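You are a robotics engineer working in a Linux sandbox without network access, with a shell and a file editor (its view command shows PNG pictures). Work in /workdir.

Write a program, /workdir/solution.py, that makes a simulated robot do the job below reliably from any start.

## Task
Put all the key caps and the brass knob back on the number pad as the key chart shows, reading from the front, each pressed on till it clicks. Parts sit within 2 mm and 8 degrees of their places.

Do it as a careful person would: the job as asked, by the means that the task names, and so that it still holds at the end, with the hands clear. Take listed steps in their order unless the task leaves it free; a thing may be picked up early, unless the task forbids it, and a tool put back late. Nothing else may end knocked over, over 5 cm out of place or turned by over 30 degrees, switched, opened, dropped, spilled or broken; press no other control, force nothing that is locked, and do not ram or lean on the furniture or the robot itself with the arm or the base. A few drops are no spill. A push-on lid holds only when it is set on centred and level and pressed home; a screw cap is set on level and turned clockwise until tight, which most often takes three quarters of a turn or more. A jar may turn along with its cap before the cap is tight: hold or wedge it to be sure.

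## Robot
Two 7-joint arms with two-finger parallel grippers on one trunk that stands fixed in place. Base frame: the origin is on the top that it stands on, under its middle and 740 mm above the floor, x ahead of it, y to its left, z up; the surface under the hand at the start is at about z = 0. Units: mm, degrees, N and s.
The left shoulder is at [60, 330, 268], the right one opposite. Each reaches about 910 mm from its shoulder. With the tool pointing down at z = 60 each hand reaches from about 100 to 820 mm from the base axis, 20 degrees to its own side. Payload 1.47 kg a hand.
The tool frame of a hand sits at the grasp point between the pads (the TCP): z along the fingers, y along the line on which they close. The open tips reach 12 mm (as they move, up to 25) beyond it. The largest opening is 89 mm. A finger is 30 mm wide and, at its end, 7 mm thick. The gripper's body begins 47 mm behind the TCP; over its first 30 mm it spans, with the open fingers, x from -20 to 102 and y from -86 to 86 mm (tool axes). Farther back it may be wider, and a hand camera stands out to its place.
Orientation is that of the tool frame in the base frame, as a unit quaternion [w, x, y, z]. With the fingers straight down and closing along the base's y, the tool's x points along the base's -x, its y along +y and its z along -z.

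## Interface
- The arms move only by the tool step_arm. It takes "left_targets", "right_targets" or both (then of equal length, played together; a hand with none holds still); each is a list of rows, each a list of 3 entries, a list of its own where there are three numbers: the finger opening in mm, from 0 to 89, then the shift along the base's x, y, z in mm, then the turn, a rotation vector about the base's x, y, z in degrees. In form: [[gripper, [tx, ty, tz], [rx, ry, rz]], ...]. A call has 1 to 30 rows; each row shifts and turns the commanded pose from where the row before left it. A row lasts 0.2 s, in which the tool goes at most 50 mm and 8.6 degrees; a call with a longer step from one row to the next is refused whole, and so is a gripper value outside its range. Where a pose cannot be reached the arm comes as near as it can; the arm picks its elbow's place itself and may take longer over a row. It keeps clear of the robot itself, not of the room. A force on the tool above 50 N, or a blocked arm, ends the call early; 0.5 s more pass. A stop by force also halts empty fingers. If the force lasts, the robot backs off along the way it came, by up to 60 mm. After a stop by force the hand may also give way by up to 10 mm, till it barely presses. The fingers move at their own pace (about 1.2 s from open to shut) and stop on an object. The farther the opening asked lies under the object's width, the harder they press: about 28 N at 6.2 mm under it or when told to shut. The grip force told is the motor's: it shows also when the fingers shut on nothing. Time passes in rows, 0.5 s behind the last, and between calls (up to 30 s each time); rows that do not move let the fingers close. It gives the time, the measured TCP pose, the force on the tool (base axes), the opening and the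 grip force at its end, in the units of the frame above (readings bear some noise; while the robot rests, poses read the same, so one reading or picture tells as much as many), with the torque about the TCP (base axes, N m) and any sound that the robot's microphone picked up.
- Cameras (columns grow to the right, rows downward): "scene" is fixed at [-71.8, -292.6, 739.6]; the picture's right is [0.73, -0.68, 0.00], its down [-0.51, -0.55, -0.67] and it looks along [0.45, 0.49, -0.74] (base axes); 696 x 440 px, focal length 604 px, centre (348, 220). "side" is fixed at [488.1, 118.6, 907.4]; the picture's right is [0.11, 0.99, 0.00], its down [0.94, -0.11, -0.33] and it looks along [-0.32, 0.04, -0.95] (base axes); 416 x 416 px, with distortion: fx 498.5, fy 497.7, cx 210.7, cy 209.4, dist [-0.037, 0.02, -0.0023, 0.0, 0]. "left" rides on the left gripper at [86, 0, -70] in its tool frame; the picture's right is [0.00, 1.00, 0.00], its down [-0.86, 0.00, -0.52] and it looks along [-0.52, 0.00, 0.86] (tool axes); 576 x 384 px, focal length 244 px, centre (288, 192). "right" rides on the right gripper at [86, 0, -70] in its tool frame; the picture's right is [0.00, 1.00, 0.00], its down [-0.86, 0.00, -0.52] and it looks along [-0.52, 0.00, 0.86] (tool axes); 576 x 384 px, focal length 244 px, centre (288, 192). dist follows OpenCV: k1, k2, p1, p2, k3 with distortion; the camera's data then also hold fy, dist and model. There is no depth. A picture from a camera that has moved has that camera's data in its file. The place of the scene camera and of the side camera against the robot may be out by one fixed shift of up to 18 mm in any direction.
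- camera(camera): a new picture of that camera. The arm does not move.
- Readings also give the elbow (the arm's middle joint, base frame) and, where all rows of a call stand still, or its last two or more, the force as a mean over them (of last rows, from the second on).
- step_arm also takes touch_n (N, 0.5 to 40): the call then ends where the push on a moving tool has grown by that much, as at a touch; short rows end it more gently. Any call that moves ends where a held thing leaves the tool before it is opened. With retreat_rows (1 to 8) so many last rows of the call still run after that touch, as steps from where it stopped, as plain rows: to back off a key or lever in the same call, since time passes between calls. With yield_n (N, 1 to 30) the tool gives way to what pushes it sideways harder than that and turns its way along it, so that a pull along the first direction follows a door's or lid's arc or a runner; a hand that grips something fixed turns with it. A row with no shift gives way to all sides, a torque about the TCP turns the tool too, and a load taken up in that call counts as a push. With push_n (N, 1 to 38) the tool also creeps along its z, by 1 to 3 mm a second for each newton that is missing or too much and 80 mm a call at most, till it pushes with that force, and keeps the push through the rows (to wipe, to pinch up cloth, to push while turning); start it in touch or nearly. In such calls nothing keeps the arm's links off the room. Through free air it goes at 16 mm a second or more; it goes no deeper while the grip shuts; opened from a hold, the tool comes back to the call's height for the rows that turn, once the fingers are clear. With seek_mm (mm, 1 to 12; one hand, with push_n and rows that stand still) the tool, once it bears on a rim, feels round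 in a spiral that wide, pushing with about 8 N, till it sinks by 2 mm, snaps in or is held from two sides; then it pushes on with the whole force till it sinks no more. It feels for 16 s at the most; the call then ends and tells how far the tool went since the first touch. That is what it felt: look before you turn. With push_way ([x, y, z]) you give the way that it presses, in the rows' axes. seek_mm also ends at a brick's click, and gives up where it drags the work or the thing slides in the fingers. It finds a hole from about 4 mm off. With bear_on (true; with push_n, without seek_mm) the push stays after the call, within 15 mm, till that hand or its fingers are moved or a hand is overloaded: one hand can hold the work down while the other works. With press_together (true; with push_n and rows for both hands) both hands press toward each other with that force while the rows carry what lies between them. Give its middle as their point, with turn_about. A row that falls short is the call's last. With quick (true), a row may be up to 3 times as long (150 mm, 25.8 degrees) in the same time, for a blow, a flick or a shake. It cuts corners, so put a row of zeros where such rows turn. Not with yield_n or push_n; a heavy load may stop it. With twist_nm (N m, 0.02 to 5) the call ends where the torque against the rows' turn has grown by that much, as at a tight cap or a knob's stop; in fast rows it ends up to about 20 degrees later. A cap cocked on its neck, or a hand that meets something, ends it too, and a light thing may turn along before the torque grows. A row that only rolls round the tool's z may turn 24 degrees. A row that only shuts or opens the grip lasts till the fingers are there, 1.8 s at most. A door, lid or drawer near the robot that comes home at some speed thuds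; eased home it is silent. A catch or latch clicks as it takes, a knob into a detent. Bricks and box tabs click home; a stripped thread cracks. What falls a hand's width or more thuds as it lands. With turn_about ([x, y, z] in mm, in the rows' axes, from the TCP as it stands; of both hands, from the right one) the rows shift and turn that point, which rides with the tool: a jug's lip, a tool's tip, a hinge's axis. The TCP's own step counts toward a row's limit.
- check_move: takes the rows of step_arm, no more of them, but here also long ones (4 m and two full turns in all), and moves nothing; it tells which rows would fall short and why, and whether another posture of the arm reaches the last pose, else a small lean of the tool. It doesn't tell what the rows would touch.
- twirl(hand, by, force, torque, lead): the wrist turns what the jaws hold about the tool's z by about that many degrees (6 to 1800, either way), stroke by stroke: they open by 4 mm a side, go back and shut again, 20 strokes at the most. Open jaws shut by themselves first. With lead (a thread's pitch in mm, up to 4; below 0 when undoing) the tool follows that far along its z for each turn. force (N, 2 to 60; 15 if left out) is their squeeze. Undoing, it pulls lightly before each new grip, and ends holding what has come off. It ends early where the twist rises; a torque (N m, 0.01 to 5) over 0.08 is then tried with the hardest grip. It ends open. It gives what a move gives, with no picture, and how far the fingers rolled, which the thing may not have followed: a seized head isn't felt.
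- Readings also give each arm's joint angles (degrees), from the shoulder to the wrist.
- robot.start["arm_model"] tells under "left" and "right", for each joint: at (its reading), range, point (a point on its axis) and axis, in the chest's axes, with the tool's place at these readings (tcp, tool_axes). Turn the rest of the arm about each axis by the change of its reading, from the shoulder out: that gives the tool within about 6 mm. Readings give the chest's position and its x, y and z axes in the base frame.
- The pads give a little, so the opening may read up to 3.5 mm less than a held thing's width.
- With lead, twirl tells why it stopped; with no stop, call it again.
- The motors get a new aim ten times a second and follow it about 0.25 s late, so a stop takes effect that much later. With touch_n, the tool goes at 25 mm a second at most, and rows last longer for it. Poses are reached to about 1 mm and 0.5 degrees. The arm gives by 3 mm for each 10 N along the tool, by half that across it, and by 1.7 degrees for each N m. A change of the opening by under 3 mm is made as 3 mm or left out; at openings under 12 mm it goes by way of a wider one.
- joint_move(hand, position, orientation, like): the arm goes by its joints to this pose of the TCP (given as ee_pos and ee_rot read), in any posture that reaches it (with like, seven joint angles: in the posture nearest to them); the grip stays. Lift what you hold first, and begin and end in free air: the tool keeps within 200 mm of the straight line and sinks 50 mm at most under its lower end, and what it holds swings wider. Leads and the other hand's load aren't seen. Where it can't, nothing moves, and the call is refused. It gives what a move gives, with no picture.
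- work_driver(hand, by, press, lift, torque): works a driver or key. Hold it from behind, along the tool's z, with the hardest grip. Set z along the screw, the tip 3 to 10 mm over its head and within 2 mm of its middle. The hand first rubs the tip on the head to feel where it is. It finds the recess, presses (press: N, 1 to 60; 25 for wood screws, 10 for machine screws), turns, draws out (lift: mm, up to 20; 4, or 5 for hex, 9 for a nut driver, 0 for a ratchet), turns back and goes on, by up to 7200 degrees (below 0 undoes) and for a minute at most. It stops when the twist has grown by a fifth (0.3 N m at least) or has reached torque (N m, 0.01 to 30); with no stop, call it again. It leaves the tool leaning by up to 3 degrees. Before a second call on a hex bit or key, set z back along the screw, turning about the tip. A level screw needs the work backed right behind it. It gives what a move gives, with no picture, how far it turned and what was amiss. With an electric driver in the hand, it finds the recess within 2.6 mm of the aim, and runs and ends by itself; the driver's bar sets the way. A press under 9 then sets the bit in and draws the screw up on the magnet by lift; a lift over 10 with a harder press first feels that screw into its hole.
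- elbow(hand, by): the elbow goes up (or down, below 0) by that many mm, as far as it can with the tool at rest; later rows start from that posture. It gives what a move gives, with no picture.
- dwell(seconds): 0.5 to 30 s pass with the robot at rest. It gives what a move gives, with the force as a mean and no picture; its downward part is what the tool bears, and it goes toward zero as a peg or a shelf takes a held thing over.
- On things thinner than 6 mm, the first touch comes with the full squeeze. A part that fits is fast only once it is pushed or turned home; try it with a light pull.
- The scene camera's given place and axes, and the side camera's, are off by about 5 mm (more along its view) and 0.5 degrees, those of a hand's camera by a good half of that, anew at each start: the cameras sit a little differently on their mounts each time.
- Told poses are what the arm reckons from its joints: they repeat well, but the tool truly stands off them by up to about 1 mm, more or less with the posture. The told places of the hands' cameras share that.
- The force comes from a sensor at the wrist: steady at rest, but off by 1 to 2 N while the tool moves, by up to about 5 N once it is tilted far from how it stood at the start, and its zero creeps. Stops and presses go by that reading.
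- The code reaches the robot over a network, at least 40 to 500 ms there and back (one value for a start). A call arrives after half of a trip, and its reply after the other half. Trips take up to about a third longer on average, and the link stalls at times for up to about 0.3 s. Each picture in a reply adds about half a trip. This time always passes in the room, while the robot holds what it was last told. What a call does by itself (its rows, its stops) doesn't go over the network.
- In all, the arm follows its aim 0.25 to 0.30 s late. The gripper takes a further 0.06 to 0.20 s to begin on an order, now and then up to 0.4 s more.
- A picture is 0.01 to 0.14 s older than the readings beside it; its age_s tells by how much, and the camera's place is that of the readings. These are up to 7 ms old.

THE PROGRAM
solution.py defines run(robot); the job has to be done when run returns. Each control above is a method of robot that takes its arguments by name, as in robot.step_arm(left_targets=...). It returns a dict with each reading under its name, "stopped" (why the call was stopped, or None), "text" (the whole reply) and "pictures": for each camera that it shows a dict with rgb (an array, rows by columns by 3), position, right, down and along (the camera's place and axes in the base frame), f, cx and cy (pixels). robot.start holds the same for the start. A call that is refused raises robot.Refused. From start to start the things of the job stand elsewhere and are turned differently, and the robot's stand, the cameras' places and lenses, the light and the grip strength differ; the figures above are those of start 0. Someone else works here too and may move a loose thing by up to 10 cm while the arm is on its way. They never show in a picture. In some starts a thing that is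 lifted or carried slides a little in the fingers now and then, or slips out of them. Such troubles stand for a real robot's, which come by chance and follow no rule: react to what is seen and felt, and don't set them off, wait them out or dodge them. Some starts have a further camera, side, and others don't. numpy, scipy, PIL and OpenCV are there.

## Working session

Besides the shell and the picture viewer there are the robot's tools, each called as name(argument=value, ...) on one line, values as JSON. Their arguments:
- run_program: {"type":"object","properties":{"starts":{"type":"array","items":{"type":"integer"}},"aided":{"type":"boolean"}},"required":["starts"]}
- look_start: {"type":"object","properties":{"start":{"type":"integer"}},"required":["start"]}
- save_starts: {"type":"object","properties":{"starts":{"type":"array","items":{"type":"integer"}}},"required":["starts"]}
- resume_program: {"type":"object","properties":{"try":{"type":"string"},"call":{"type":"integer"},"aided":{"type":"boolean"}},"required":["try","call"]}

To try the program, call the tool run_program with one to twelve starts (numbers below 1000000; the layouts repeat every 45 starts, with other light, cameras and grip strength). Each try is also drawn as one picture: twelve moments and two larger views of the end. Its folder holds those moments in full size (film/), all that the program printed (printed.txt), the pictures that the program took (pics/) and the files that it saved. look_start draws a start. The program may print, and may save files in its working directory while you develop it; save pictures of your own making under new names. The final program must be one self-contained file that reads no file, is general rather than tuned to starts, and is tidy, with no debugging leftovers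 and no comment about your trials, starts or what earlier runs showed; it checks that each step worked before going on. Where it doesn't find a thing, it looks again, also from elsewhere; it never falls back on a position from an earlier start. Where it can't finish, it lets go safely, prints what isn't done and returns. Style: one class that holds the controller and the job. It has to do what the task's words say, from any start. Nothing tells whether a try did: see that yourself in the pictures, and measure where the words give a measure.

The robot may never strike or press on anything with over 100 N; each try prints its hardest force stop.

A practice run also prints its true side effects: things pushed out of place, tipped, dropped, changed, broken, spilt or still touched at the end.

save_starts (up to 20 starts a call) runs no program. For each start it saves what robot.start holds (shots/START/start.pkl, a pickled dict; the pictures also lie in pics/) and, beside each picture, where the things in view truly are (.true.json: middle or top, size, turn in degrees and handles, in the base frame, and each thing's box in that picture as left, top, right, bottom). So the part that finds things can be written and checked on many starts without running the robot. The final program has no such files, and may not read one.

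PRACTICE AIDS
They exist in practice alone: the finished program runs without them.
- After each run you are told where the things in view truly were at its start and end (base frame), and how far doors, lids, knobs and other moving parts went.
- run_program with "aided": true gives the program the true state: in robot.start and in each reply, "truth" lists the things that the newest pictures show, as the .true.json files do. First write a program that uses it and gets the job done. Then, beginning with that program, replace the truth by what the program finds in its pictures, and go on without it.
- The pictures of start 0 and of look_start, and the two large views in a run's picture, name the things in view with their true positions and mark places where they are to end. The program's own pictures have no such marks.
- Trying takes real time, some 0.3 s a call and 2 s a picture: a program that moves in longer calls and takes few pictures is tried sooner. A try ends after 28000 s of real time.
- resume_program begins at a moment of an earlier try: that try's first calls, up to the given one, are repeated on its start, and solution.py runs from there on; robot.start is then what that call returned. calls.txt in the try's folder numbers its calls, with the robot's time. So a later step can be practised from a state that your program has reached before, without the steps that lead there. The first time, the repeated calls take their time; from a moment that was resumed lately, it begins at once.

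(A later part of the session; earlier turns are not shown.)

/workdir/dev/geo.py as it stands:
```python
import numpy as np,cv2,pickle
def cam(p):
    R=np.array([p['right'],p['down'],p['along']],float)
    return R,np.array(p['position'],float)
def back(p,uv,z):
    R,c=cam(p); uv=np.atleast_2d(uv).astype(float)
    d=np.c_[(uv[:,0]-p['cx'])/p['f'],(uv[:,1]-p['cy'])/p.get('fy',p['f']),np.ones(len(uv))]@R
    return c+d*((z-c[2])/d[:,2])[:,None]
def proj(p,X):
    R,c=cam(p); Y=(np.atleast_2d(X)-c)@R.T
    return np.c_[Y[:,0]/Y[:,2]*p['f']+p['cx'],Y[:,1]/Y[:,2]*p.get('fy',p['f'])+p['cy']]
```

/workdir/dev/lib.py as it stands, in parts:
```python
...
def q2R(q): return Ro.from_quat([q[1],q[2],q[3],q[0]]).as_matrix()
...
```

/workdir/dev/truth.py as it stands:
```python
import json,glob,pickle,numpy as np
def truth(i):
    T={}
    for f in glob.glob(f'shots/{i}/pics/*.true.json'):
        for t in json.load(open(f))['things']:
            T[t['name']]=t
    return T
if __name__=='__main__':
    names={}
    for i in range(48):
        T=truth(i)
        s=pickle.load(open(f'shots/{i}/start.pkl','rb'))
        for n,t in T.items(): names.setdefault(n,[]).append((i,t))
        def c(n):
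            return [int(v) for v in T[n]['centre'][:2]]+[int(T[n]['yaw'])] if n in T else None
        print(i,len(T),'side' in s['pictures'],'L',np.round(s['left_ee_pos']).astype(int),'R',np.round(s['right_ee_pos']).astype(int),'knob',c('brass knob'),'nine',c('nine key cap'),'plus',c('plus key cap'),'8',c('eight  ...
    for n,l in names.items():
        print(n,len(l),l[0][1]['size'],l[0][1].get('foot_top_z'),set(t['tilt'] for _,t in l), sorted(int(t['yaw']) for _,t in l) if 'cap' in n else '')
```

```bash
cd /workdir && ls runs/005_start0 runs/005_start0/pics | head -60; head -c 5500 runs/005_start0/printed.txt; cat runs/005_start0/calls.txt | cut -c1-200 | head -8
```

```text
runs/005_start0:
calls.txt
film
film.png
pics
printed.txt
shots.pkl
solution.py

runs/005_start0/pics:
000_left.json
000_left.png
000_right.json
000_right.png
000_scene.json
000_scene.png
000_side.json
000_side.png
004_left.json
004_left.png
006_left.json
006_left.png
008_left.json
008_left.png
010_left.json
010_left.png
013_left.json
013_left.png
015_left.json
015_left.png
017_left.json
017_left.png
020_left.json
020_left.png
023_left.json
023_left.png
026_left.json
026_left.png
029_left.json
029_left.png
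030_scene.json
030_scene.png
031_side.json
031_side.png
/workdir/runs/005_start0 ['Refused', 'start']
t 2.8 right cmd [ 400. -300.  300.] at [400.1, -299.7, 299.5] rot err [0. 0. 0.] F [-0.1, -0.1, 0.1] op 88.8 0.0 stop None ["right joints allow a turn about the tool's z of: [360.0, -80.0]"] []
t 5.3 left cmd [330. 115. 200.] at [330.0, 115.7, 200.4] rot err [0. 0. 0.] F [0.3, 0.1, -0.1] op 88.8 0.1 stop None ["left joints allow a turn about the tool's z of: [360.0, 0.0]"] []
t: 5.3
left_ee_pos: [330.0, 115.7, 200.4]
left_ee_rot: [0.0, 0.0, 1.0, 0.0]
left_wrist_force: [0.3, 0.1, -0.1]
left_moment: [-0.02, 0.03, 0.0]
left_opening: 88.8
left_grasp_force: 0.1
left_joint angles: [-44.5, -67.4, 62.0, 138.7, 54.7, 89.8, 171.2]
left_elbow: [-94.0, 114.0, 403.1]
right_ee_pos: [400.1, -299.6, 299.6]
right_ee_rot: [0.0, 0.0, 1.0, 0.0]
right_wrist_force: [0.1, -0.1, 0.2]
right_moment: [0.01, 0.0, 0.01]
right_opening: 88.8
right_grasp_force: 0.1
right_joint angles: [17.7, -27.4, -10.2, 130.6, -4.8, 76.4, -170.2]
right_elbow: [-22.0, -366.0, 552.1]
left joints allow a turn about the tool's z of: [360.0, 0.0]
chest position: [-0.1, 0.0, 268.1]
chest axes: [[1.0, 0.0, 0.0], [0.0, 1.0, 0.0], [0.0, 0.0, 1.0]]
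dict_keys(['stopped', 'text', 't', 'left_ee_pos', 'left_ee_rot', 'left_wrist_force', 'left_moment', 'left_opening', 'left_grasp_force', 'left_joint angles', 'left_elbow', 'right_ee_pos', 'right_ee_rot', 'right_wrist_force', 'right_moment', 'right_opening', 'right_grasp_force', 'right_joint angles', 'right_elbow', "left joints allow a turn about the tool's z of", 'chest position', 'chest axes', 'truth', 'pictures'])
taken dict_keys(['stopped', 'text', 'taken', 'truth', 'pictures', 'tag'])
t 7.2 left cmd [330. 115. 120.] at [330.1, 114.6, 120.1] rot err [0. 0. 0.] F [-0.1, -0.2, 0.1] op 88.8 0.1 stop None ["left joints allow a turn about the tool's z of: [360.0, -10.0]"] []
t 8.2 left cmd [330. 115.  70.] at [329.8, 114.4, 70.4] rot err [0.   0.11 0.11] F [0.1, -0.1, 0.0] op 88.8 0.2 stop None ["left joints allow a turn about the tool's z of: [360.0, -10.0]"] []
t 9.5 left cmd [360. 115.  55.] at [359.9, 113.8, 55.3] rot err [0.   0.11 0.  ] F [-0.3, 0.0, -0.1] op 88.8 0.1 stop None ["left joints allow a turn about the tool's z of: [360.0, 0.0]"] []
t 11.7 left cmd [370. 115.  70.] at [369.1, 114.8, 69.9] rot err [ 0.11 -0.29 -0.02] F [0.1, -0.2, -0.3] op 88.8 0.1 stop None ["left joints allow a turn about the tool's z of: [360.0, -10.0]"] []
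t 12.6 left cmd [370. 115.  50.] at [369.4, 115.3, 50.4] rot err [ 0.11 -0.04 -0.02] F [0.0, -0.2, 0.1] op 88.8 0.0 stop None ["left joints allow a turn about the tool's z of: [360.0, -10.0]"] []
t 14.1 left cmd [330. 115.  70.] at [360.1, 114.3, 54.9] rot err [-14.79  14.96 -67.98] F [0.0, 0.1, -0.1] op 88.8 0.2 stop None ['left hand out of reach, approached as far as the arm can: row 4 (row 4: joint 7 at its end (1 is at the shoulder); short by 3.0 mm and 7.0 degrees)', "left joints allow a turn about the tool's z of: [350.0, 0.0]"] []
t 15.7 left cmd [330. 115.  70.] at [359.6, 114.5, 54.8] rot err [ 4.96 19.36 -6.68] F [0.1, 0.0, -0.1] op 88.8 0.1 stop None ["left hand out of reach, approached as far as the arm can: row 5 (row 5: the arm would meet the robot's body; short by 0.0 mm and 7.0 degrees)", "left joints allow a turn about the tool's z of: [10.0, 0.0]"] []
t 16.5 left cmd [330. -20.  70.] at [359.6, 113.0, 54.9] rot err [ 4.96 19.36 -6.68] F [0.1, 0.0, -0.1] op 88.8 0.1 stop None ["left hand out of reach, approached as far as the arm can: row 1 (row 1: the arm would meet the robot's body; short by 32.0 mm and 0.0 degrees)", "left joints allow a turn about the tool's z of: [10.0, 0.0]"] []
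t 17.3 left cmd [312. -20.  35.] at [359.6, 113.1, 54.9] rot err [ 4.96 19.36 -6.68] F [0.1, -0.1, -0.1] op 88.8 0.0 stop None ["left hand out of reach, approached as far as the arm can: row 1 (row 1: the arm would meet the robot's body; short by 39.0 mm and 0.0 degrees)", "left joints allow a turn about the tool's z of: [10.0, 0.0]"] []
t 18.4 left cmd [330. -20.  80.] at [378.4, 113.5, 100.3] rot err [ 4.84 19.36 -6.57] F [0.1, -0.1, -0.4] op 88.8 0.0 stop None ["left joints allow a turn about the tool's z of: [360.0, -20.0]"] []
t 20.6 left cmd [377.8 371.4  92.7] at [377.8, 371.4, 92.7] rot err [0. 0. 0.] F [-0.7, -2.9, 1.4] op 88.8 0.1 stop stopped in row 8 (left hand): the force on the tool passed its limit at 164 N (the readings are from after the stop); the commanded pose is now the measured one ["left joints allow a turn about the tool's z of: [340.0, -60.0]", 'stops so far: 1, the hardest at 164 N', 'stopped in row 8 (left hand): the force on the tool passed its limit at 164 N (the readings are from after the stop); the commanded pose is now the measured one'] []
t 22.6 left cmd [377.8 371.4  92.7] at [377.4, 370.9, 92.1] rot err [-0.39  0.12  0.42] F [0.0, 0.0, -0.1] op 0.0 23.2 stop None ["left joints allow a turn about the tool's z of: [340.0, -60.0]", 'stops so far: 1, the hardest at 164 N'] []
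1 2.8 s step_arm
2 5.3 s step_arm
3 5.4 s camera
4 7.2 s step_arm
5 7.2 s camera
6 8.2 s step_arm
7 8.2 s camera
8 9.5 s step_arm
```

View /workdir/runs/005_start0/film.png

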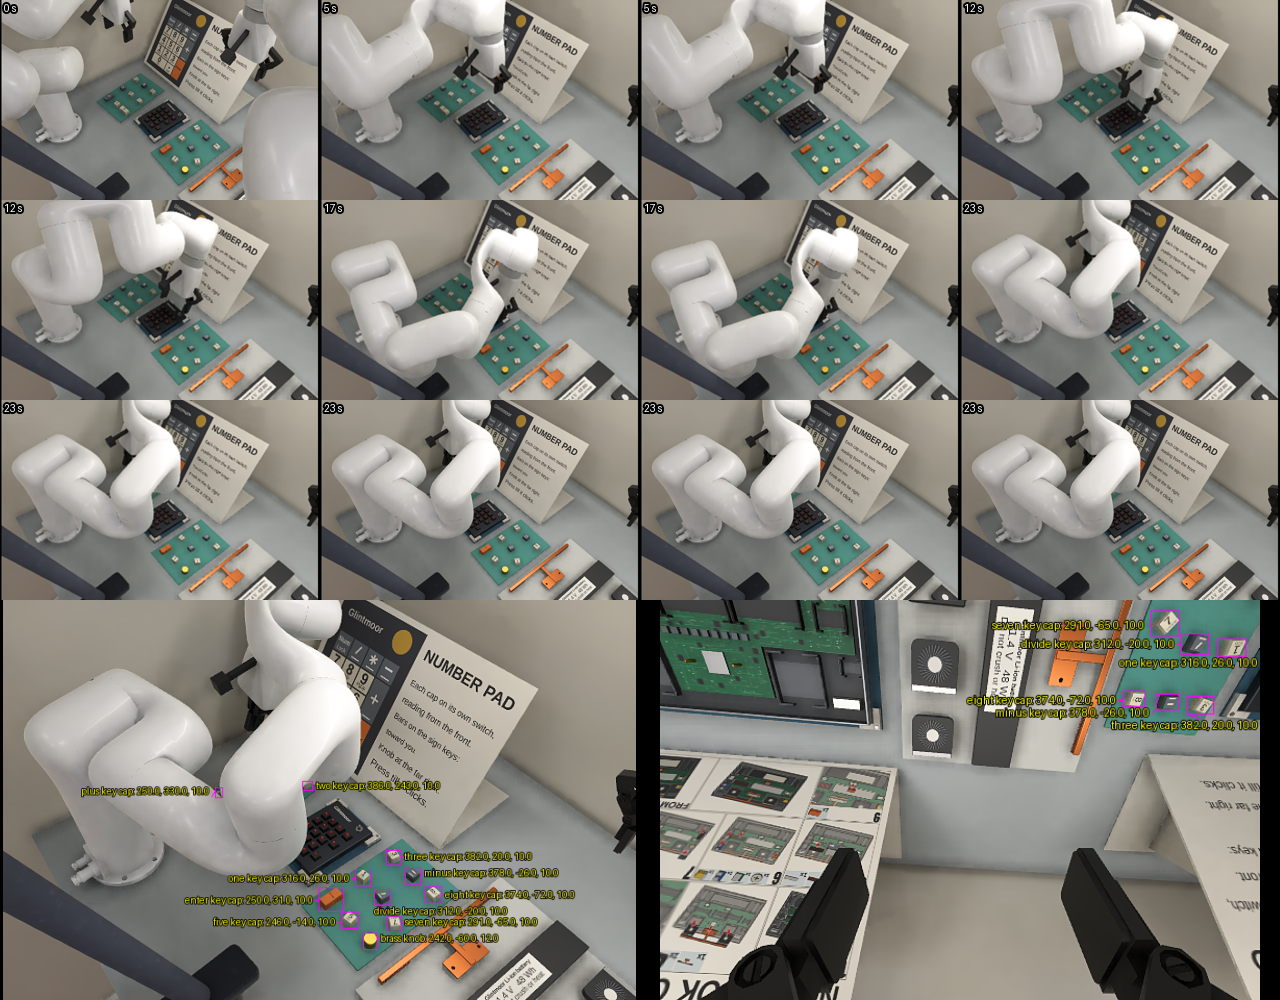

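```bash
cd /workdir && python3 - <<'E'
import sys; sys.path.insert(0,'dev')
from geo import *
S=pickle.load(open('runs/005_start0/shots.pkl','rb'))
ims=[s['pictures']['left']['rgb'][:,:,::-1] for s in S[:6]]
cv2.imwrite('dev/a.png',np.vstack([np.hstack(ims[:3]),np.hstack(ims[3:])]))
for s in S[:6]: print(s['text'],s['taken'],[t['name'] for t in s['truth']] if isinstance(s['truth'],list) else s['truth'])
for t in S[5]['truth']: print(t)
E
```

```text
taken  ['brass knob', 'lock key cap', 'divide key cap', 'times key cap', 'minus key cap', 'seven key cap', 'eight key cap', 'nine key cap', 'plus key cap', 'four key cap', 'five key cap', 'six key cap', 'one key cap', 'two key cap', 'three key cap', 'enter key cap']
taken  ['brass knob', 'lock key cap', 'divide key cap', 'times key cap', 'minus key cap', 'seven key cap', 'eight key cap', 'nine key cap', 'plus key cap', 'four key cap', 'five key cap', 'six key cap', 'one key cap', 'two key cap', 'three key cap', 'enter key cap']
taken  ['brass knob', 'lock key cap', 'divide key cap', 'times key cap', 'minus key cap', 'seven key cap', 'eight key cap', 'nine key cap', 'plus key cap', 'four key cap', 'five key cap', 'six key cap', 'one key cap', 'two key cap', 'three key cap', 'enter key cap']
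taken  ['brass knob', 'lock key cap', 'divide key cap', 'times key cap', 'minus key cap', 'seven key cap', 'eight key cap', 'nine key cap', 'plus key cap', 'four key cap', 'five key cap', 'six key cap', 'one key cap', 'two key cap', 'three key cap', 'enter key cap']
taken  ['brass knob', 'lock key cap', 'divide key cap', 'times key cap', 'minus key cap', 'seven key cap', 'eight key cap', 'nine key cap', 'plus key cap', 'four key cap', 'five key cap', 'six key cap', 'one key cap', 'two key cap', 'three key cap', 'enter key cap']
taken  ['brass knob', 'lock key cap', 'divide key cap', 'times key cap', 'minus key cap', 'seven key cap', 'eight key cap', 'nine key cap', 'plus key cap', 'four key cap', 'five key cap', 'six key cap', 'one key cap', 'two key cap', 'three key cap', 'enter key cap']
{'name': 'brass knob', 'centre': [242.0, -60.0, 12.0], 'size': [20.0, 20.0, 15.0], 'yaw': 85.0, 'tilt': 0, 'foot_top_z': [4.0, 19.0]}
{'name': 'lock key cap', 'centre': [316.0, 332.0, 10.0], 'size': [18.0, 18.0, 12.0], 'yaw': -98.0, 'tilt': 0, 'foot_top_z': [4.0, 16.0]}
{'name': 'divide key cap', 'centre': [312.0, -20.0, 10.0], 'size': [18.0, 18.0, 12.0], 'yaw': -101.0, 'tilt': 0, 'foot_top_z': [4.0, 16.0]}
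{'name': 'times key cap', 'centre': [384.0, 289.0, 10.0], 'size': [18.0, 18.0, 12.0], 'yaw': -88.0, 'tilt': 0, 'foot_top_z': [4.0, 16.0]}
{'name': 'minus key cap', 'centre': [378.0, -26.0, 10.0], 'size': [18.0, 18.0, 12.0], 'yaw': -90.0, 'tilt': 0, 'foot_top_z': [4.0, 16.0]}
{'name': 'seven key cap', 'centre': [291.0, -65.0, 10.0], 'size': [18.0, 18.0, 12.0], 'yaw': 145.0, 'tilt': 0, 'foot_top_z': [4.0, 16.0]}
{'name': 'eight key cap', 'centre': [374.0, -72.0, 10.0], 'size': [18.0, 18.0, 12.0], 'yaw': -5.0, 'tilt': 0, 'foot_top_z': [4.0, 16.0]}
{'name': 'nine key cap', 'centre': [382.0, 335.0, 10.0], 'size': [18.0, 18.0, 12.0], 'yaw': 2.0, 'tilt': 0, 'foot_top_z': [4.0, 16.0]}
{'name': 'plus key cap', 'centre': [250.0, 330.0, 10.0], 'size': [18.0, 37.0, 12.0], 'yaw': -88.0, 'tilt': 0, 'foot_top_z': [4.0, 16.0]}
{'name': 'four key cap', 'centre': [252.0, 284.0, 10.0], 'size': [18.0, 18.0, 12.0], 'yaw': -82.0, 'tilt': 0, 'foot_top_z': [4.0, 16.0]}
{'name': 'five key cap', 'centre': [246.0, -14.0, 10.0], 'size': [18.0, 18.0, 12.0], 'yaw': -85.0, 'tilt': 0, 'foot_top_z': [4.0, 16.0]}
{'name': 'six key cap', 'centre': [318.0, 287.0, 10.0], 'size': [18.0, 18.0, 12.0], 'yaw': -76.0, 'tilt': 0, 'foot_top_z': [4.0, 16.0]}
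{'name': 'one key cap', 'centre': [316.0, 26.0, 10.0], 'size': [18.0, 18.0, 12.0], 'yaw': -87.0, 'tilt': 0, 'foot_top_z': [4.0, 16.0]}
{'name': 'two key cap', 'centre': [386.0, 243.0, 10.0], 'size': [18.0, 18.0, 12.0], 'yaw': -96.0, 'tilt': 0, 'foot_top_z': [4.0, 16.0]}
{'name': 'three key cap', 'centre': [382.0, 20.0, 10.0], 'size': [18.0, 18.0, 12.0], 'yaw': -107.0, 'tilt': 0, 'foot_top_z': [4.0, 16.0]}
{'name': 'enter key cap', 'centre': [250.0, 31.0, 10.0], 'size': [18.0, 37.0, 12.0], 'yaw': -95.0, 'tilt': 0, 'foot_top_z': [4.0, 16.0]}
```

View /workdir/dev/a.png

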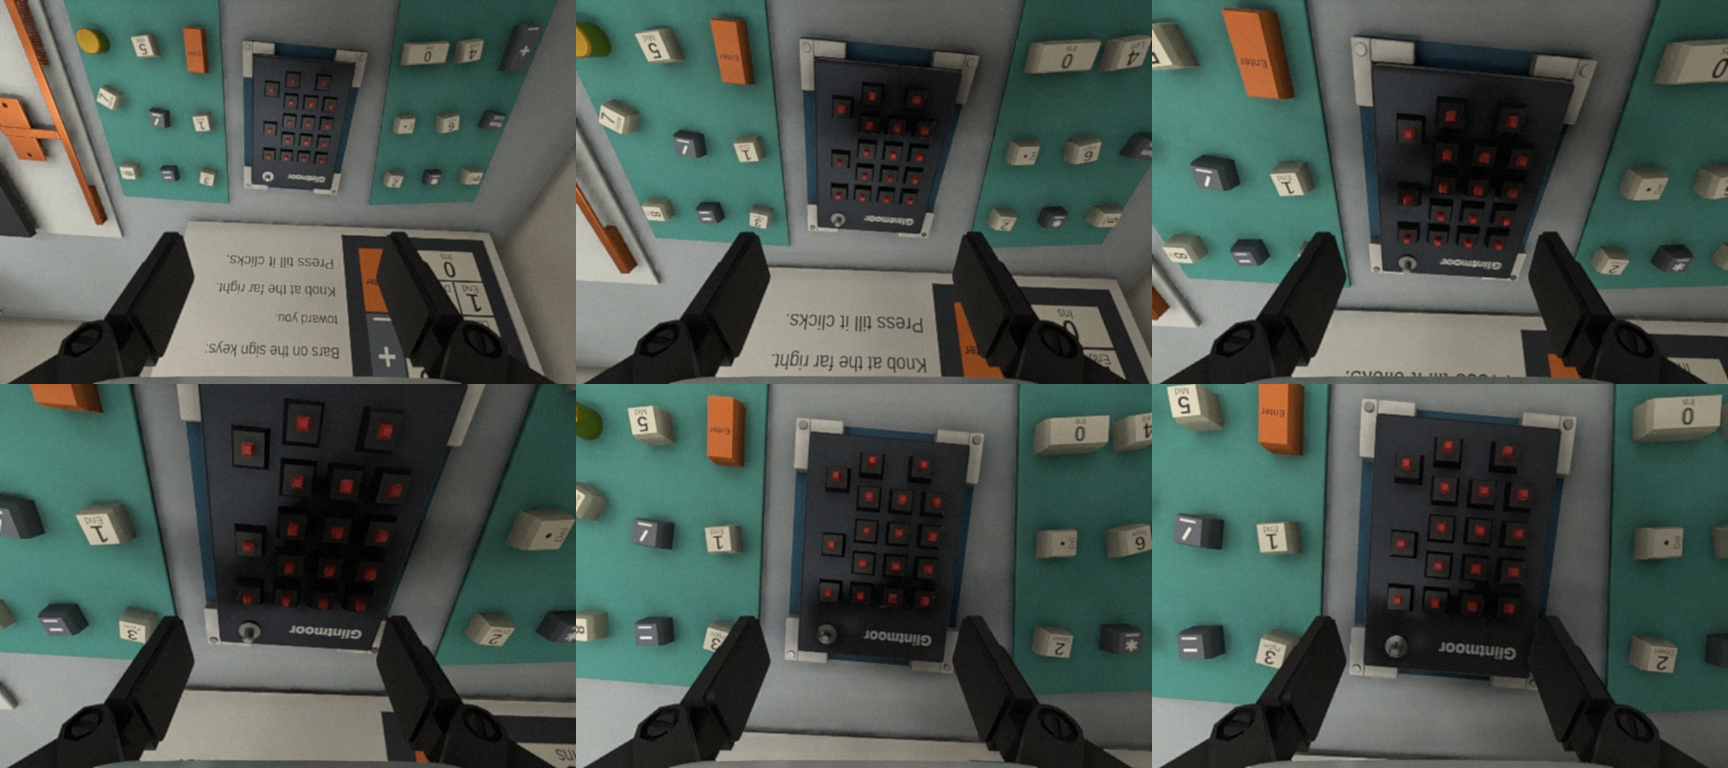

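```bash
cd /workdir && cat > dev/stems.py <<'E'
import sys; sys.path.insert(0,'dev')
from geo import *
from scipy.optimize import least_squares
S=pickle.load(open('runs/005_start0/shots.pkl','rb'))
P=[s['pictures']['left'] for s in S[:7]]
def reds(p):
    im=p['rgb'].astype(np.float32); r,g,b=im[...,0],im[...,1],im[...,2]
    red=cv2.GaussianBlur(r-np.maximum(g,b),(0,0),0.7)
    m=(red>25)&(g<0.5*r+5)&(abs(g-b)<15)
    n,l,st,c=cv2.connectedComponentsWithStats(m.astype(np.uint8))
    out=[]
    for i in range(1,n):
        if 6<st[i,4]<500:
            w=np.where(l==i,red,0); w=np.maximum(w-0.6*w.max(),0); ys,xs=np.nonzero(w)
            out.append([(xs*w[ys,xs]).sum()/w.sum()+.5,(ys*w[ys,xs]).sum()/w.sum()+.5])
    return np.array(out)
D=[reds(p) for p in P]
print([len(d) for d in D])
ref=back(P[5],D[5],25)
ref=ref[(abs(ref[:,1]-120)<50)&(abs(ref[:,0]-320)<70)]
out=[]
for X in ref:
    obs=[]
    for p,d in zip(P,D):
        W=back(p,d,25); k=np.argmin(np.linalg.norm(W-X,axis=1))
        if np.linalg.norm(W[k]-X)<7: obs.append((p,d[k]))
    r=least_squares(lambda x:np.concatenate([proj(p,x)[0]-u for p,u in obs]),X)
    print(np.round(r.x,1),len(obs),np.round(np.sqrt(np.mean(r.fun**2)),2)); out.append(r.x)
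big=[cv2.resize(P[k]['rgb'][y0:y1,x0:x1,::-1],None,fx=3.5,fy=3.5,interpolation=cv2.INTER_CUBIC) for k,x0,x1,y0,y1 in [(3,170,440,0,290),(5,180,450,10,300)]]
cv2.imwrite('dev/a.png',(255*(np.hstack(big)/255.)**0.6).astype(np.uint8))
for p in P: print({k:v for k,v in p.items() if k!='rgb'})
E
python3 dev/stems.py
```

```text
[12, 17, 17, 17, 17, 17, 17]
[272.1 120.3  27.5] 7 0.68
[274.4 149.   27.3] 7 0.42
[280.  100.3  27.5] 7 0.55
[291.1 118.6  27. ] 6 0.48
[292.7 137.9  26.8] 7 0.5
[294.2 156.8  27.1] 7 0.64
[310.2 117.   26.9] 6 0.46
[311.8 136.2  26.8] 7 0.5
[313.5 155.3  27. ] 7 0.41
[318.2  97.1  26.5] 6 0.47
[329.3 115.5  26.8] 6 0.36
[330.9 134.6  27. ] 7 0.44
[332.5 153.8  27. ] 7 0.41
[346.4  94.9  27.4] 6 0.48
[348.4 113.9  27. ] 7 0.43
[350.  132.9  26.9] 6 0.4
[351.7 152.3  26.8] 7 0.51
{'position': array([244.1, 116.7, 270. ]), 'right': array([-2.e-04,  1.e+00,  3.e-04]), 'down': array([ 0.8557, -0.    ,  0.5175]), 'along': array([ 5.175e-01,  4.000e-04, -8.557e-01]), 'f': 244.0, 'cx': 288.0, 'cy': 192.0, 'age_s': 0.033}
{'position': array([244.1, 115.4, 189.8]), 'right': array([2.0e-04, 1.0e+00, 1.1e-03]), 'down': array([ 8.555e-01, -7.000e-04,  5.177e-01]), 'along': array([ 0.5177,  0.0009, -0.8555]), 'f': 244.0, 'cx': 288.0, 'cy': 192.0, 'age_s': 0.018}
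{'position': array([243.8, 115.3, 140.3]), 'right': array([-6.e-04,  1.e+00,  8.e-04]), 'down': array([8.564e-01, 1.000e-04, 5.164e-01]), 'along': array([ 0.5164,  0.001 , -0.8564]), 'f': 244.0, 'cx': 288.0, 'cy': 192.0, 'age_s': 0.029}
{'position': array([273.7, 114.7, 125.1]), 'right': array([1.e-04, 1.e+00, 7.e-04]), 'down': array([ 8.563e-01, -4.000e-04,  5.164e-01]), 'along': array([ 5.164e-01,  5.000e-04, -8.563e-01]), 'f': 244.0, 'cx': 288.0, 'cy': 192.0, 'age_s': 0.034}
{'position': array([320.4, 115.7, 169.1]), 'right': array([0.0012, 1.    , 0.0026]), 'down': array([ 0.9936, -0.0015,  0.1125]), 'along': array([ 0.1126,  0.0024, -0.9936]), 'f': 244.0, 'cx': 288.0, 'cy': 192.0, 'age_s': 0.017}
{'position': array([320.8, 116.1, 149.6]), 'right': array([0.0011, 1.    , 0.0031]), 'down': array([ 0.9941, -0.0015,  0.1088]), 'along': array([ 0.1088,  0.0028, -0.9941]), 'f': 244.0, 'cx': 288.0, 'cy': 192.0, 'age_s': 0.024}
{'position': array([308. ,  89.1, 149.1]), 'right': array([-0.3534,  0.9333,  0.064 ]), 'down': array([0.9204, 0.3347, 0.202 ]), 'along': array([ 0.1671,  0.1303, -0.9773]), 'f': 244.0, 'cx': 288.0, 'cy': 192.0, 'age_s': 0.014}
```

View /workdir/dev/a.png

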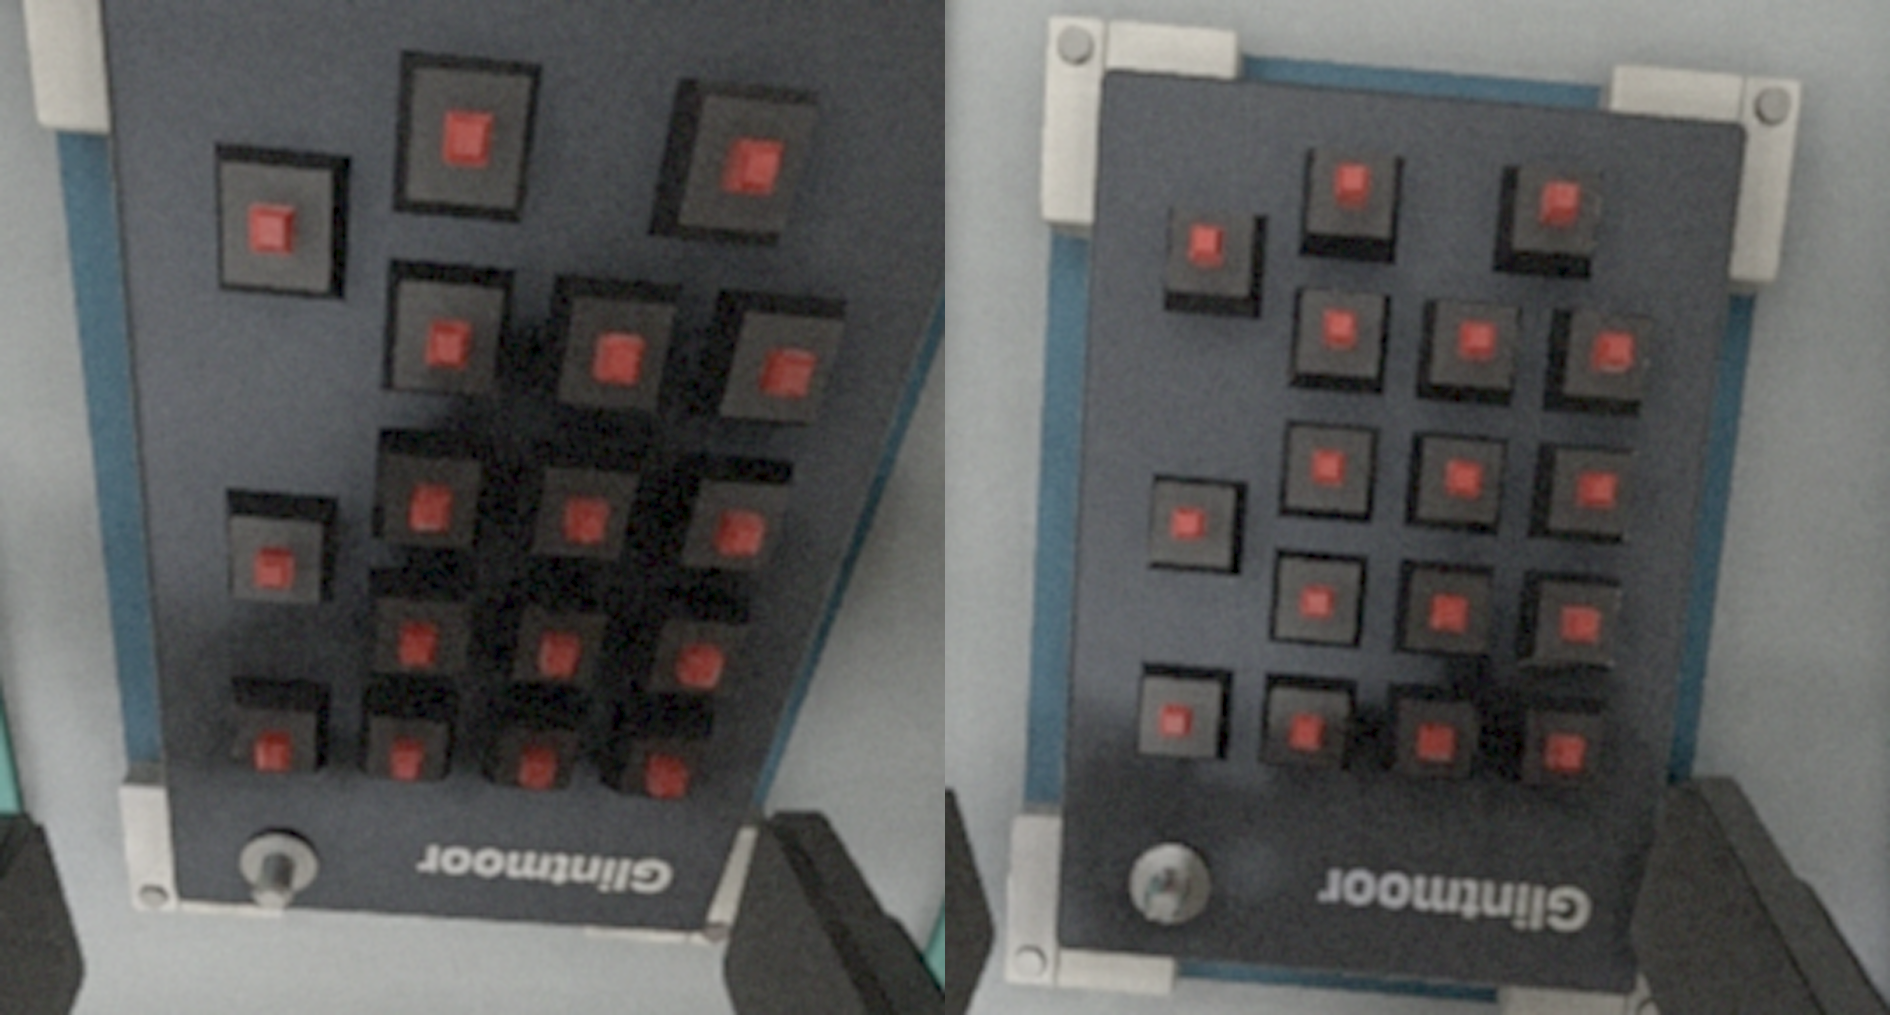

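```bash
cd /workdir && cat > dev/desk.py <<'E'
import sys; sys.path.insert(0,'dev')
from geo import *
from truth import truth
from lib import q2R
RM=['brass knob','divide key cap','minus key cap','seven key cap','eight key cap','five key cap','one key cap','three key cap','enter key cap']
def rigid(A,B):
    a,b=A.mean(0),B.mean(0); H=(A-a).T@(B-b); th=np.arctan2(H[0,1]-H[1,0],H[0,0]+H[1,1])
    R=np.array([[np.cos(th),-np.sin(th)],[np.sin(th),np.cos(th)]]); return R,b-R@a
T2=truth(15); A=np.array([T2[n]['centre'][:2] for n in RM])
def desk(i):
    T=truth(i); B=np.array([T[n]['centre'][:2] for n in RM]); best=None
    for a in range(9):
        for b in range(a):
            R,t=rigid(A[[a,b]],B[[a,b]]); ok=np.linalg.norm(A@R.T+t-B,axis=1)<2.5
            if best is None or ok.sum()>best.sum(): best=ok
    return rigid(A[best],B[best])
def ortho(p,R,t,z=0,x0=-100,x1=700,y0=-150,y1=700,s=0.5):
    xs=np.arange(x1,x0,-1/s); ys=np.arange(y1,y0,-1/s); Y,X=np.meshgrid(ys,xs)
    W=np.c_[X.ravel(),Y.ravel()]@R.T+t; uv=proj(p,np.c_[W,np.full(len(W),z)]).astype(np.float32)-.5
    return cv2.remap(p['rgb'][:,:,::-1],uv[:,0].reshape(X.shape),uv[:,1].reshape(X.shape),cv2.INTER_LINEAR)
if __name__=='__main__':
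    for i in range(0,48,4):
        s=pickle.load(open(f'shots/{i}/start.pkl','rb'))
        for h in ('left',):
            p=s['pictures'][h]; Rt=q2R(s[h+'_ee_rot'])
            print(i,h,p['f'],p['cx'],p['cy'],p.get('dist'),p['rgb'].shape,np.round(Rt.T@(p['position']-s[h+'_ee_pos']),1),np.round(Rt.T@p['along'],3))
    print({(p['f'],p['cx'],p['cy'],'dist' in p) for i in range(48) for h in('left','right') for p in [pickle.load(open(f'shots/{i}/start.pkl','rb'))['pictures'][h]]})
    ims=[]
    for i in [0,9,25,31,11,14,16,8]:
        s=pickle.load(open(f'shots/{i}/start.pkl','rb')); R,t=desk(i)
        im=np.ascontiguousarray(ortho(s['pictures']['left'],R,t))
        for g in range(-100,701,100):
            cv2.line(im,((700-g)//2,0),((700-g)//2,400),(0,255,255) if g==500 else (90,90,90),1); cv2.line(im,(0,(700-g)//2),(425,(700-g)//2),(0,255,255) if g==500 else (90,90,90),1)
        ims.append(im)
    cv2.imwrite('dev/a.png',np.vstack([np.hstack(ims[:4]),np.hstack(ims[4:])]))
    for i in range(45):
        T=truth(i); R,t=desk(i)
        C=np.array([v['centre'][:2] for v in T.values()]); D=(C-t)@R
        r=np.linalg.norm(C-[60,330],axis=1); rr=np.linalg.norm(C-[60,-330],axis=1)
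        print(i,'yaw %.1f'%np.degrees(np.arctan2(R[1,0],R[0,0])),'rL',int(r.min()),int(r.max()),'rR of nearest',int(rr[r.argmin()]),'desk x',int(D[:,0].min()),int(D[:,0].max()),'y',int(D[:,1].min()),int(D[:,1].max()),'pad~',np.round(R@[345,195]+t))
E
python3 dev/desk.py
```

```text
0 left 244.0 288.0 192.0 None (384, 576, 3) [ 86.    0.7 -69.8] [-0.517  0.001  0.856]
4 left 244.0 288.0 192.0 None (384, 576, 3) [ 86.1   1.1 -69.7] [-0.518 -0.     0.856]
8 left 244.0 288.0 192.0 None (384, 576, 3) [ 85.8   0.8 -69.4] [-0.518 -0.     0.856]
12 left 244.0 288.0 192.0 None (384, 576, 3) [ 85.7   0.9 -69.8] [-0.517 -0.001  0.856]
16 left 244.0 288.0 192.0 None (384, 576, 3) [ 85.8   0.9 -69.7] [-0.517 -0.     0.856]
20 left 244.0 288.0 192.0 None (384, 576, 3) [ 86.1   1.1 -70. ] [-0.517 -0.001  0.856]
24 left 244.0 288.0 192.0 None (384, 576, 3) [ 85.8   0.9 -69.9] [-0.518  0.001  0.856]
28 left 244.0 288.0 192.0 None (384, 576, 3) [ 85.9   0.8 -69.7] [-0.517  0.001  0.856]
32 left 244.0 288.0 192.0 None (384, 576, 3) [ 85.9   0.8 -69.9] [-0.516  0.     0.857]
36 left 244.0 288.0 192.0 None (384, 576, 3) [ 86.1   1.  -69.7] [-0.517 -0.001  0.856]
40 left 244.0 288.0 192.0 None (384, 576, 3) [ 85.8   0.5 -69.8] [-0.518 -0.001  0.855]
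44 left 244.0 288.0 192.0 None (384, 576, 3) [ 85.9   1.1 -69.7] [-0.518  0.     0.856]
{(244.0, 288.0, 192.0, False)}
0 yaw -6.3 rL 190 510 rR of nearest 686 desk x 240 408 y 10 418 pad~ [331. 116.]
1 yaw 3.0 rL 183 364 rR of nearest 592 desk x 273 414 y 10 431 pad~ [286. 337.]
2 yaw 4.5 rL 167 416 rR of nearest 654 desk x 221 407 y 10 474 pad~ [288. 401.]
3 yaw -1.3 rL 186 496 rR of nearest 704 desk x 241 408 y 10 430 pad~ [344. 154.]
4 yaw 3.5 rL 156 413 rR of nearest 760 desk x 211 407 y 10 427 pad~ [326. 271.]
5 yaw 3.1 rL 125 473 rR of nearest 705 desk x 213 407 y 10 425 pad~ [323. 174.]
6 yaw -0.9 rL 165 409 rR of nearest 753 desk x 245 408 y 0 451 pad~ [302. 236.]
7 yaw 1.0 rL 163 423 rR of nearest 723 desk x 262 407 y 10 419 pad~ [303. 199.]
8 yaw 4.6 rL 170 376 rR of nearest 633 desk x 229 406 y 10 456 pad~ [288. 380.]
9 yaw 4.4 rL 176 403 rR of nearest 740 desk x 159 407 y 10 415 pad~ [297. 488.]
10 yaw -4.9 rL 169 509 rR of nearest 706 desk x 200 422 y 0 424 pad~ [356. 159.]
11 yaw 4.4 rL 167 408 rR of nearest 676 desk x 183 408 y 10 439 pad~ [286. 469.]
12 yaw 1.7 rL 150 405 rR of nearest 740 desk x 237 407 y -2 407 pad~ [300. 246.]
13 yaw 2.4 rL 174 458 rR of nearest 744 desk x 256 408 y 10 452 pad~ [318. 190.]
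14 yaw 7.4 rL 125 366 rR of nearest 690 desk x 202 407 y 9 414 pad~ [242. 450.]
15 yaw 0.0 rL 199 470 rR of nearest 715 desk x 258 416 y 10 404 pad~ [345. 195.]
16 yaw 5.4 rL 170 412 rR of nearest 661 desk x 252 407 y 10 441 pad~ [306. 404.]
17 yaw -3.1 rL 200 488 rR of nearest 724 desk x 251 408 y 10 444 pad~ [340. 158.]
18 yaw -4.0 rL 147 529 rR of nearest 685 desk x 189 422 y 8 414 pad~ [348. 127.]
19 yaw -5.7 rL 163 453 rR of nearest 741 desk x 197 427 y 9 449 pad~ [328. 203.]
20 yaw -5.2 rL 179 502 rR of nearest 684 desk x 219 414 y 10 418 pad~ [340. 135.]
21 yaw -3.9 rL 236 495 rR of nearest 728 desk x 266 408 y 10 433 pad~ [360. 166.]
22 yaw 0.3 rL 168 397 rR of nearest 768 desk x 238 407 y 9 438 pad~ [292. 245.]
23 yaw -4.9 rL 201 488 rR of nearest 726 desk x 257 416 y 9 460 pad~ [327. 139.]
24 yaw -0.0 rL 259 464 rR of nearest 779 desk x 273 433 y 0 433 pad~ [356. 217.]
25 yaw 1.0 rL 172 406 rR of nearest 702 desk x 164 418 y -1 403 pad~ [299. 491.]
26 yaw -5.6 rL 195 522 rR of nearest 663 desk x 237 408 y -2 435 pad~ [343. 110.]
27 yaw 3.0 rL 208 392 rR of nearest 795 desk x 273 434 y 10 436 pad~ [286. 253.]
28 yaw 2.7 rL 141 393 rR of nearest 676 desk x 190 408 y 9 456 pad~ [267. 428.]
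29 yaw -6.7 rL 164 526 rR of nearest 697 desk x 183 408 y 10 424 pad~ [360. 117.]
30 yaw -5.6 rL 216 509 rR of nearest 678 desk x 263 419 y 10 420 pad~ [340. 125.]
31 yaw 0.4 rL 158 419 rR of nearest 699 desk x 180 407 y 10 407 pad~ [286. 491.]
32 yaw -7.1 rL 188 514 rR of nearest 683 desk x 237 407 y 10 448 pad~ [329. 108.]
33 yaw -1.9 rL 181 350 rR of nearest 657 desk x 168 415 y 10 414 pad~ [313. 393.]
34 yaw -1.3 rL 199 473 rR of nearest 725 desk x 257 408 y 3 426 pad~ [339. 182.]
35 yaw -3.1 rL 130 469 rR of nearest 685 desk x 171 416 y 10 429 pad~ [341. 185.]
36 yaw 4.5 rL 159 386 rR of nearest 766 desk x 244 408 y 2 436 pad~ [289. 270.]
37 yaw 0.7 rL 193 378 rR of nearest 616 desk x 227 407 y 5 444 pad~ [310. 354.]
38 yaw 5.9 rL 178 414 rR of nearest 775 desk x 252 407 y 9 417 pad~ [317. 265.]
39 yaw 2.2 rL 229 398 rR of nearest 833 desk x 261 408 y -4 449 pad~ [315. 278.]
40 yaw -3.8 rL 183 458 rR of nearest 736 desk x 239 408 y 10 455 pad~ [316. 175.]
41 yaw -3.1 rL 154 413 rR of nearest 748 desk x 204 407 y 10 419 pad~ [318. 243.]
42 yaw 1.3 rL 160 413 rR of nearest 760 desk x 200 408 y 10 442 pad~ [325. 264.]
43 yaw -7.0 rL 234 405 rR of nearest 814 desk x 264 407 y 6 461 pad~ [306. 231.]
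44 yaw 1.0 rL 144 372 rR of nearest 703 desk x 179 408 y 10 399 pad~ [291. 443.]
```

View /workdir/dev/a.png

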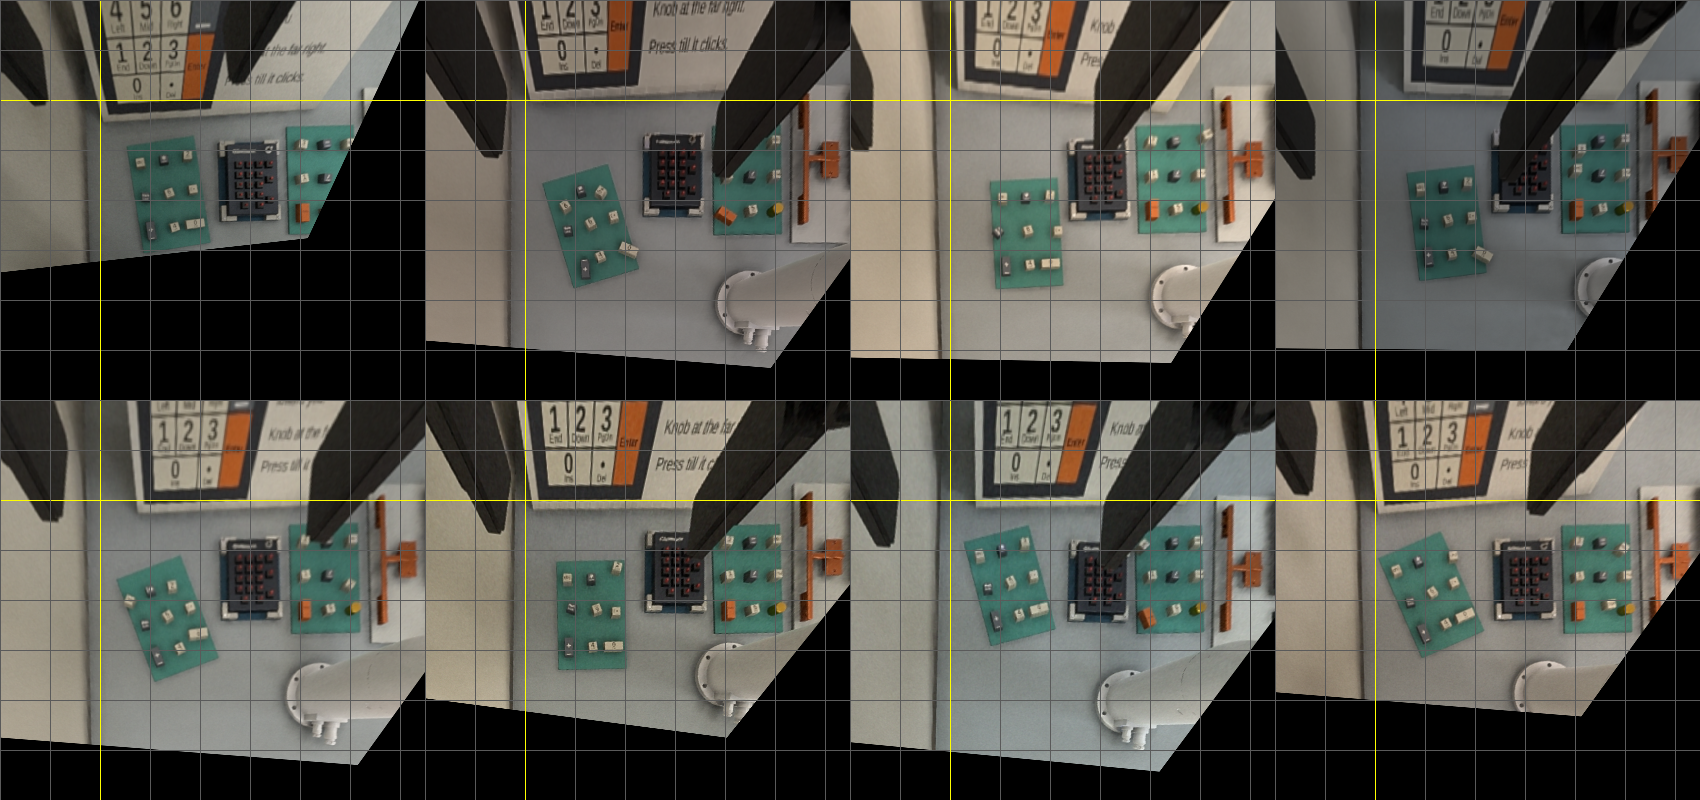

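```bash
cd /workdir && cat > dev/kin.py <<'E'
import numpy as np,pickle
from scipy.spatial.transform import Rotation as Ro
class Kin:
    def __init__(s,start,h):
        m=start['arm_model'][h]; A=np.array(start['chest axes']).T; o=np.array(start['chest position'])
        s.at=np.array(m['at']); s.lim=np.array(m['range'])
        s.P=np.array(m['point'])@A.T+o; ax=np.array(m['axis'])@A.T; s.A=ax/np.linalg.norm(ax,axis=1)[:,None]
        s.tcp=A@m['tcp']+o; s.R=Ro.from_matrix(A@np.array(m['tool_axes']).T).as_matrix()
    def fk(s,q):
        q=np.atleast_2d(q); n=len(q); R=np.tile(np.eye(3),(n,1,1)); t=np.zeros((n,3)); P=[];A=[];Rs=[];ts=[]
        for j in range(7):
            P.append(R@s.P[j]+t); A.append(R@s.A[j])
            Q=Ro.from_rotvec(np.radians(q[:,j]-s.at[j])[:,None]*s.A[j]).as_matrix()
            t=t+np.einsum('nij,nj->ni',R,s.P[j]-Q@s.P[j]); R=R@Q; Rs.append(R); ts.append(t)
        return R@s.tcp+t,R@s.R,np.stack(P,1),np.stack(A,1)
    def ik(s,p,Rt,q,fixed=2,it=40):
        q=np.array(np.atleast_2d(q),float)
        for _ in range(it):
            x,R,P,A=s.fk(q)
            e=np.c_[(p-x)/300,Ro.from_matrix(Rt@R.transpose(0,2,1)).as_rotvec()]
            J=np.concatenate([np.cross(A,x[:,None]-P)/300,A],2)
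            if fixed is not None: J[:,fixed]=0
            d=np.einsum('nji,ni->nj',J,np.linalg.solve(J.transpose(0,2,1)@J+1e-4*np.eye(6),e[...,None])[...,0])
            q+=np.degrees(d/np.maximum(1,np.abs(d).max(1)/0.4)[:,None])
        q[:,[0,2,4,6]]=(q[:,[0,2,4,6]]+180)%360-180
        return q,np.abs(e).max(1)<1e-3
if __name__=='__main__':
    from lib import *
    np.set_printoptions(suppress=True,precision=1,linewidth=150)
    st=pickle.load(open('shots/0/start.pkl','rb')); K=Kin(st,'left')
    x,R,P,A=K.fk(np.zeros(7)); print(x,R,P,A,sep='\n')
    for r in [125,150,180,220,260,300,400,500,560]:
        for seed in ([0,-20,0,130,0,60,0],[0,0,0,120,180,-50,0]):
            q,ok=K.ik([60+r,330,38],Rz(180)@DOWN,seed); print(r,q[0],ok[0])
E
cd /workdir && PYTHONPATH=dev python3 dev/kin.py
```

```text
[[ -41.   329.9 1150.4]]
[[[-1.  0.  0.]
  [-0. -1. -0.]
  [ 0. -0.  1.]]]
[[[  59.9  330.   268.1]
  [  59.9  330.   268.1]
  [  59.9  330.   561.1]
  [ 112.4  330.   561.1]
  [  34.9  330.   903.7]
  [  34.9  330.   903.7]
  [ -41.1  330.  1000.6]]]
[[[ 0.  0. -1.]
  [ 0.  1.  0.]
  [-0.  0. -1.]
  [ 0.  1. -0.]
  [-0. -0. -1.]
  [-0.  1.  0.]
  [-0.  0. -1.]]]
125 [  -0.  -123.2    0.   203.6    0.    99.7   -0. ] False
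125 [  -0.   -12.     0.   167.9 -180.   -24.1  180. ] True
150 [ -0.  -62.6   0.  193.3  -0.   49.2  -0. ] True
150 [  -0.    -7.3    0.   163.1 -180.   -24.2  180. ] True
180 [ -0.  -41.3   0.  186.7  -0.   34.6  -0. ] True
180 [  -0.    -2.1    0.   157.2 -180.   -24.9  180. ] True
220 [ -0.  -25.8   0.  178.8  -0.   27.   -0. ] True
220 [  -0.     4.2    0.   149.3 -180.   -26.5  180. ] True
260 [ -0.  -15.6   0.  171.1  -0.   24.5  -0. ] True
260 [  -0.    10.1    0.   141.1 -180.   -28.8  180. ] True
300 [ -0.   -7.6   0.  163.4  -0.   24.2  -0. ] True
300 [  -0.    15.8    0.   132.5 -180.   -31.6  180. ] True
400 [ -0.    8.3   0.  143.6  -0.   28.1  -0. ] True
400 [  -0.    30.5    0.   108.8 -180.   -40.7  180. ] True
500 [ -0.   22.7   0.  121.6  -0.   35.6  -0. ] True
500 [  -0.    48.3    0.    77.8 -180.   -53.9  180. ] True
560 [ -0.   31.8   0.  106.7  -0.   41.6  -0. ] True
560 [  -0.    66.     0.    45.6 -180.   -68.3  180. ] True
```

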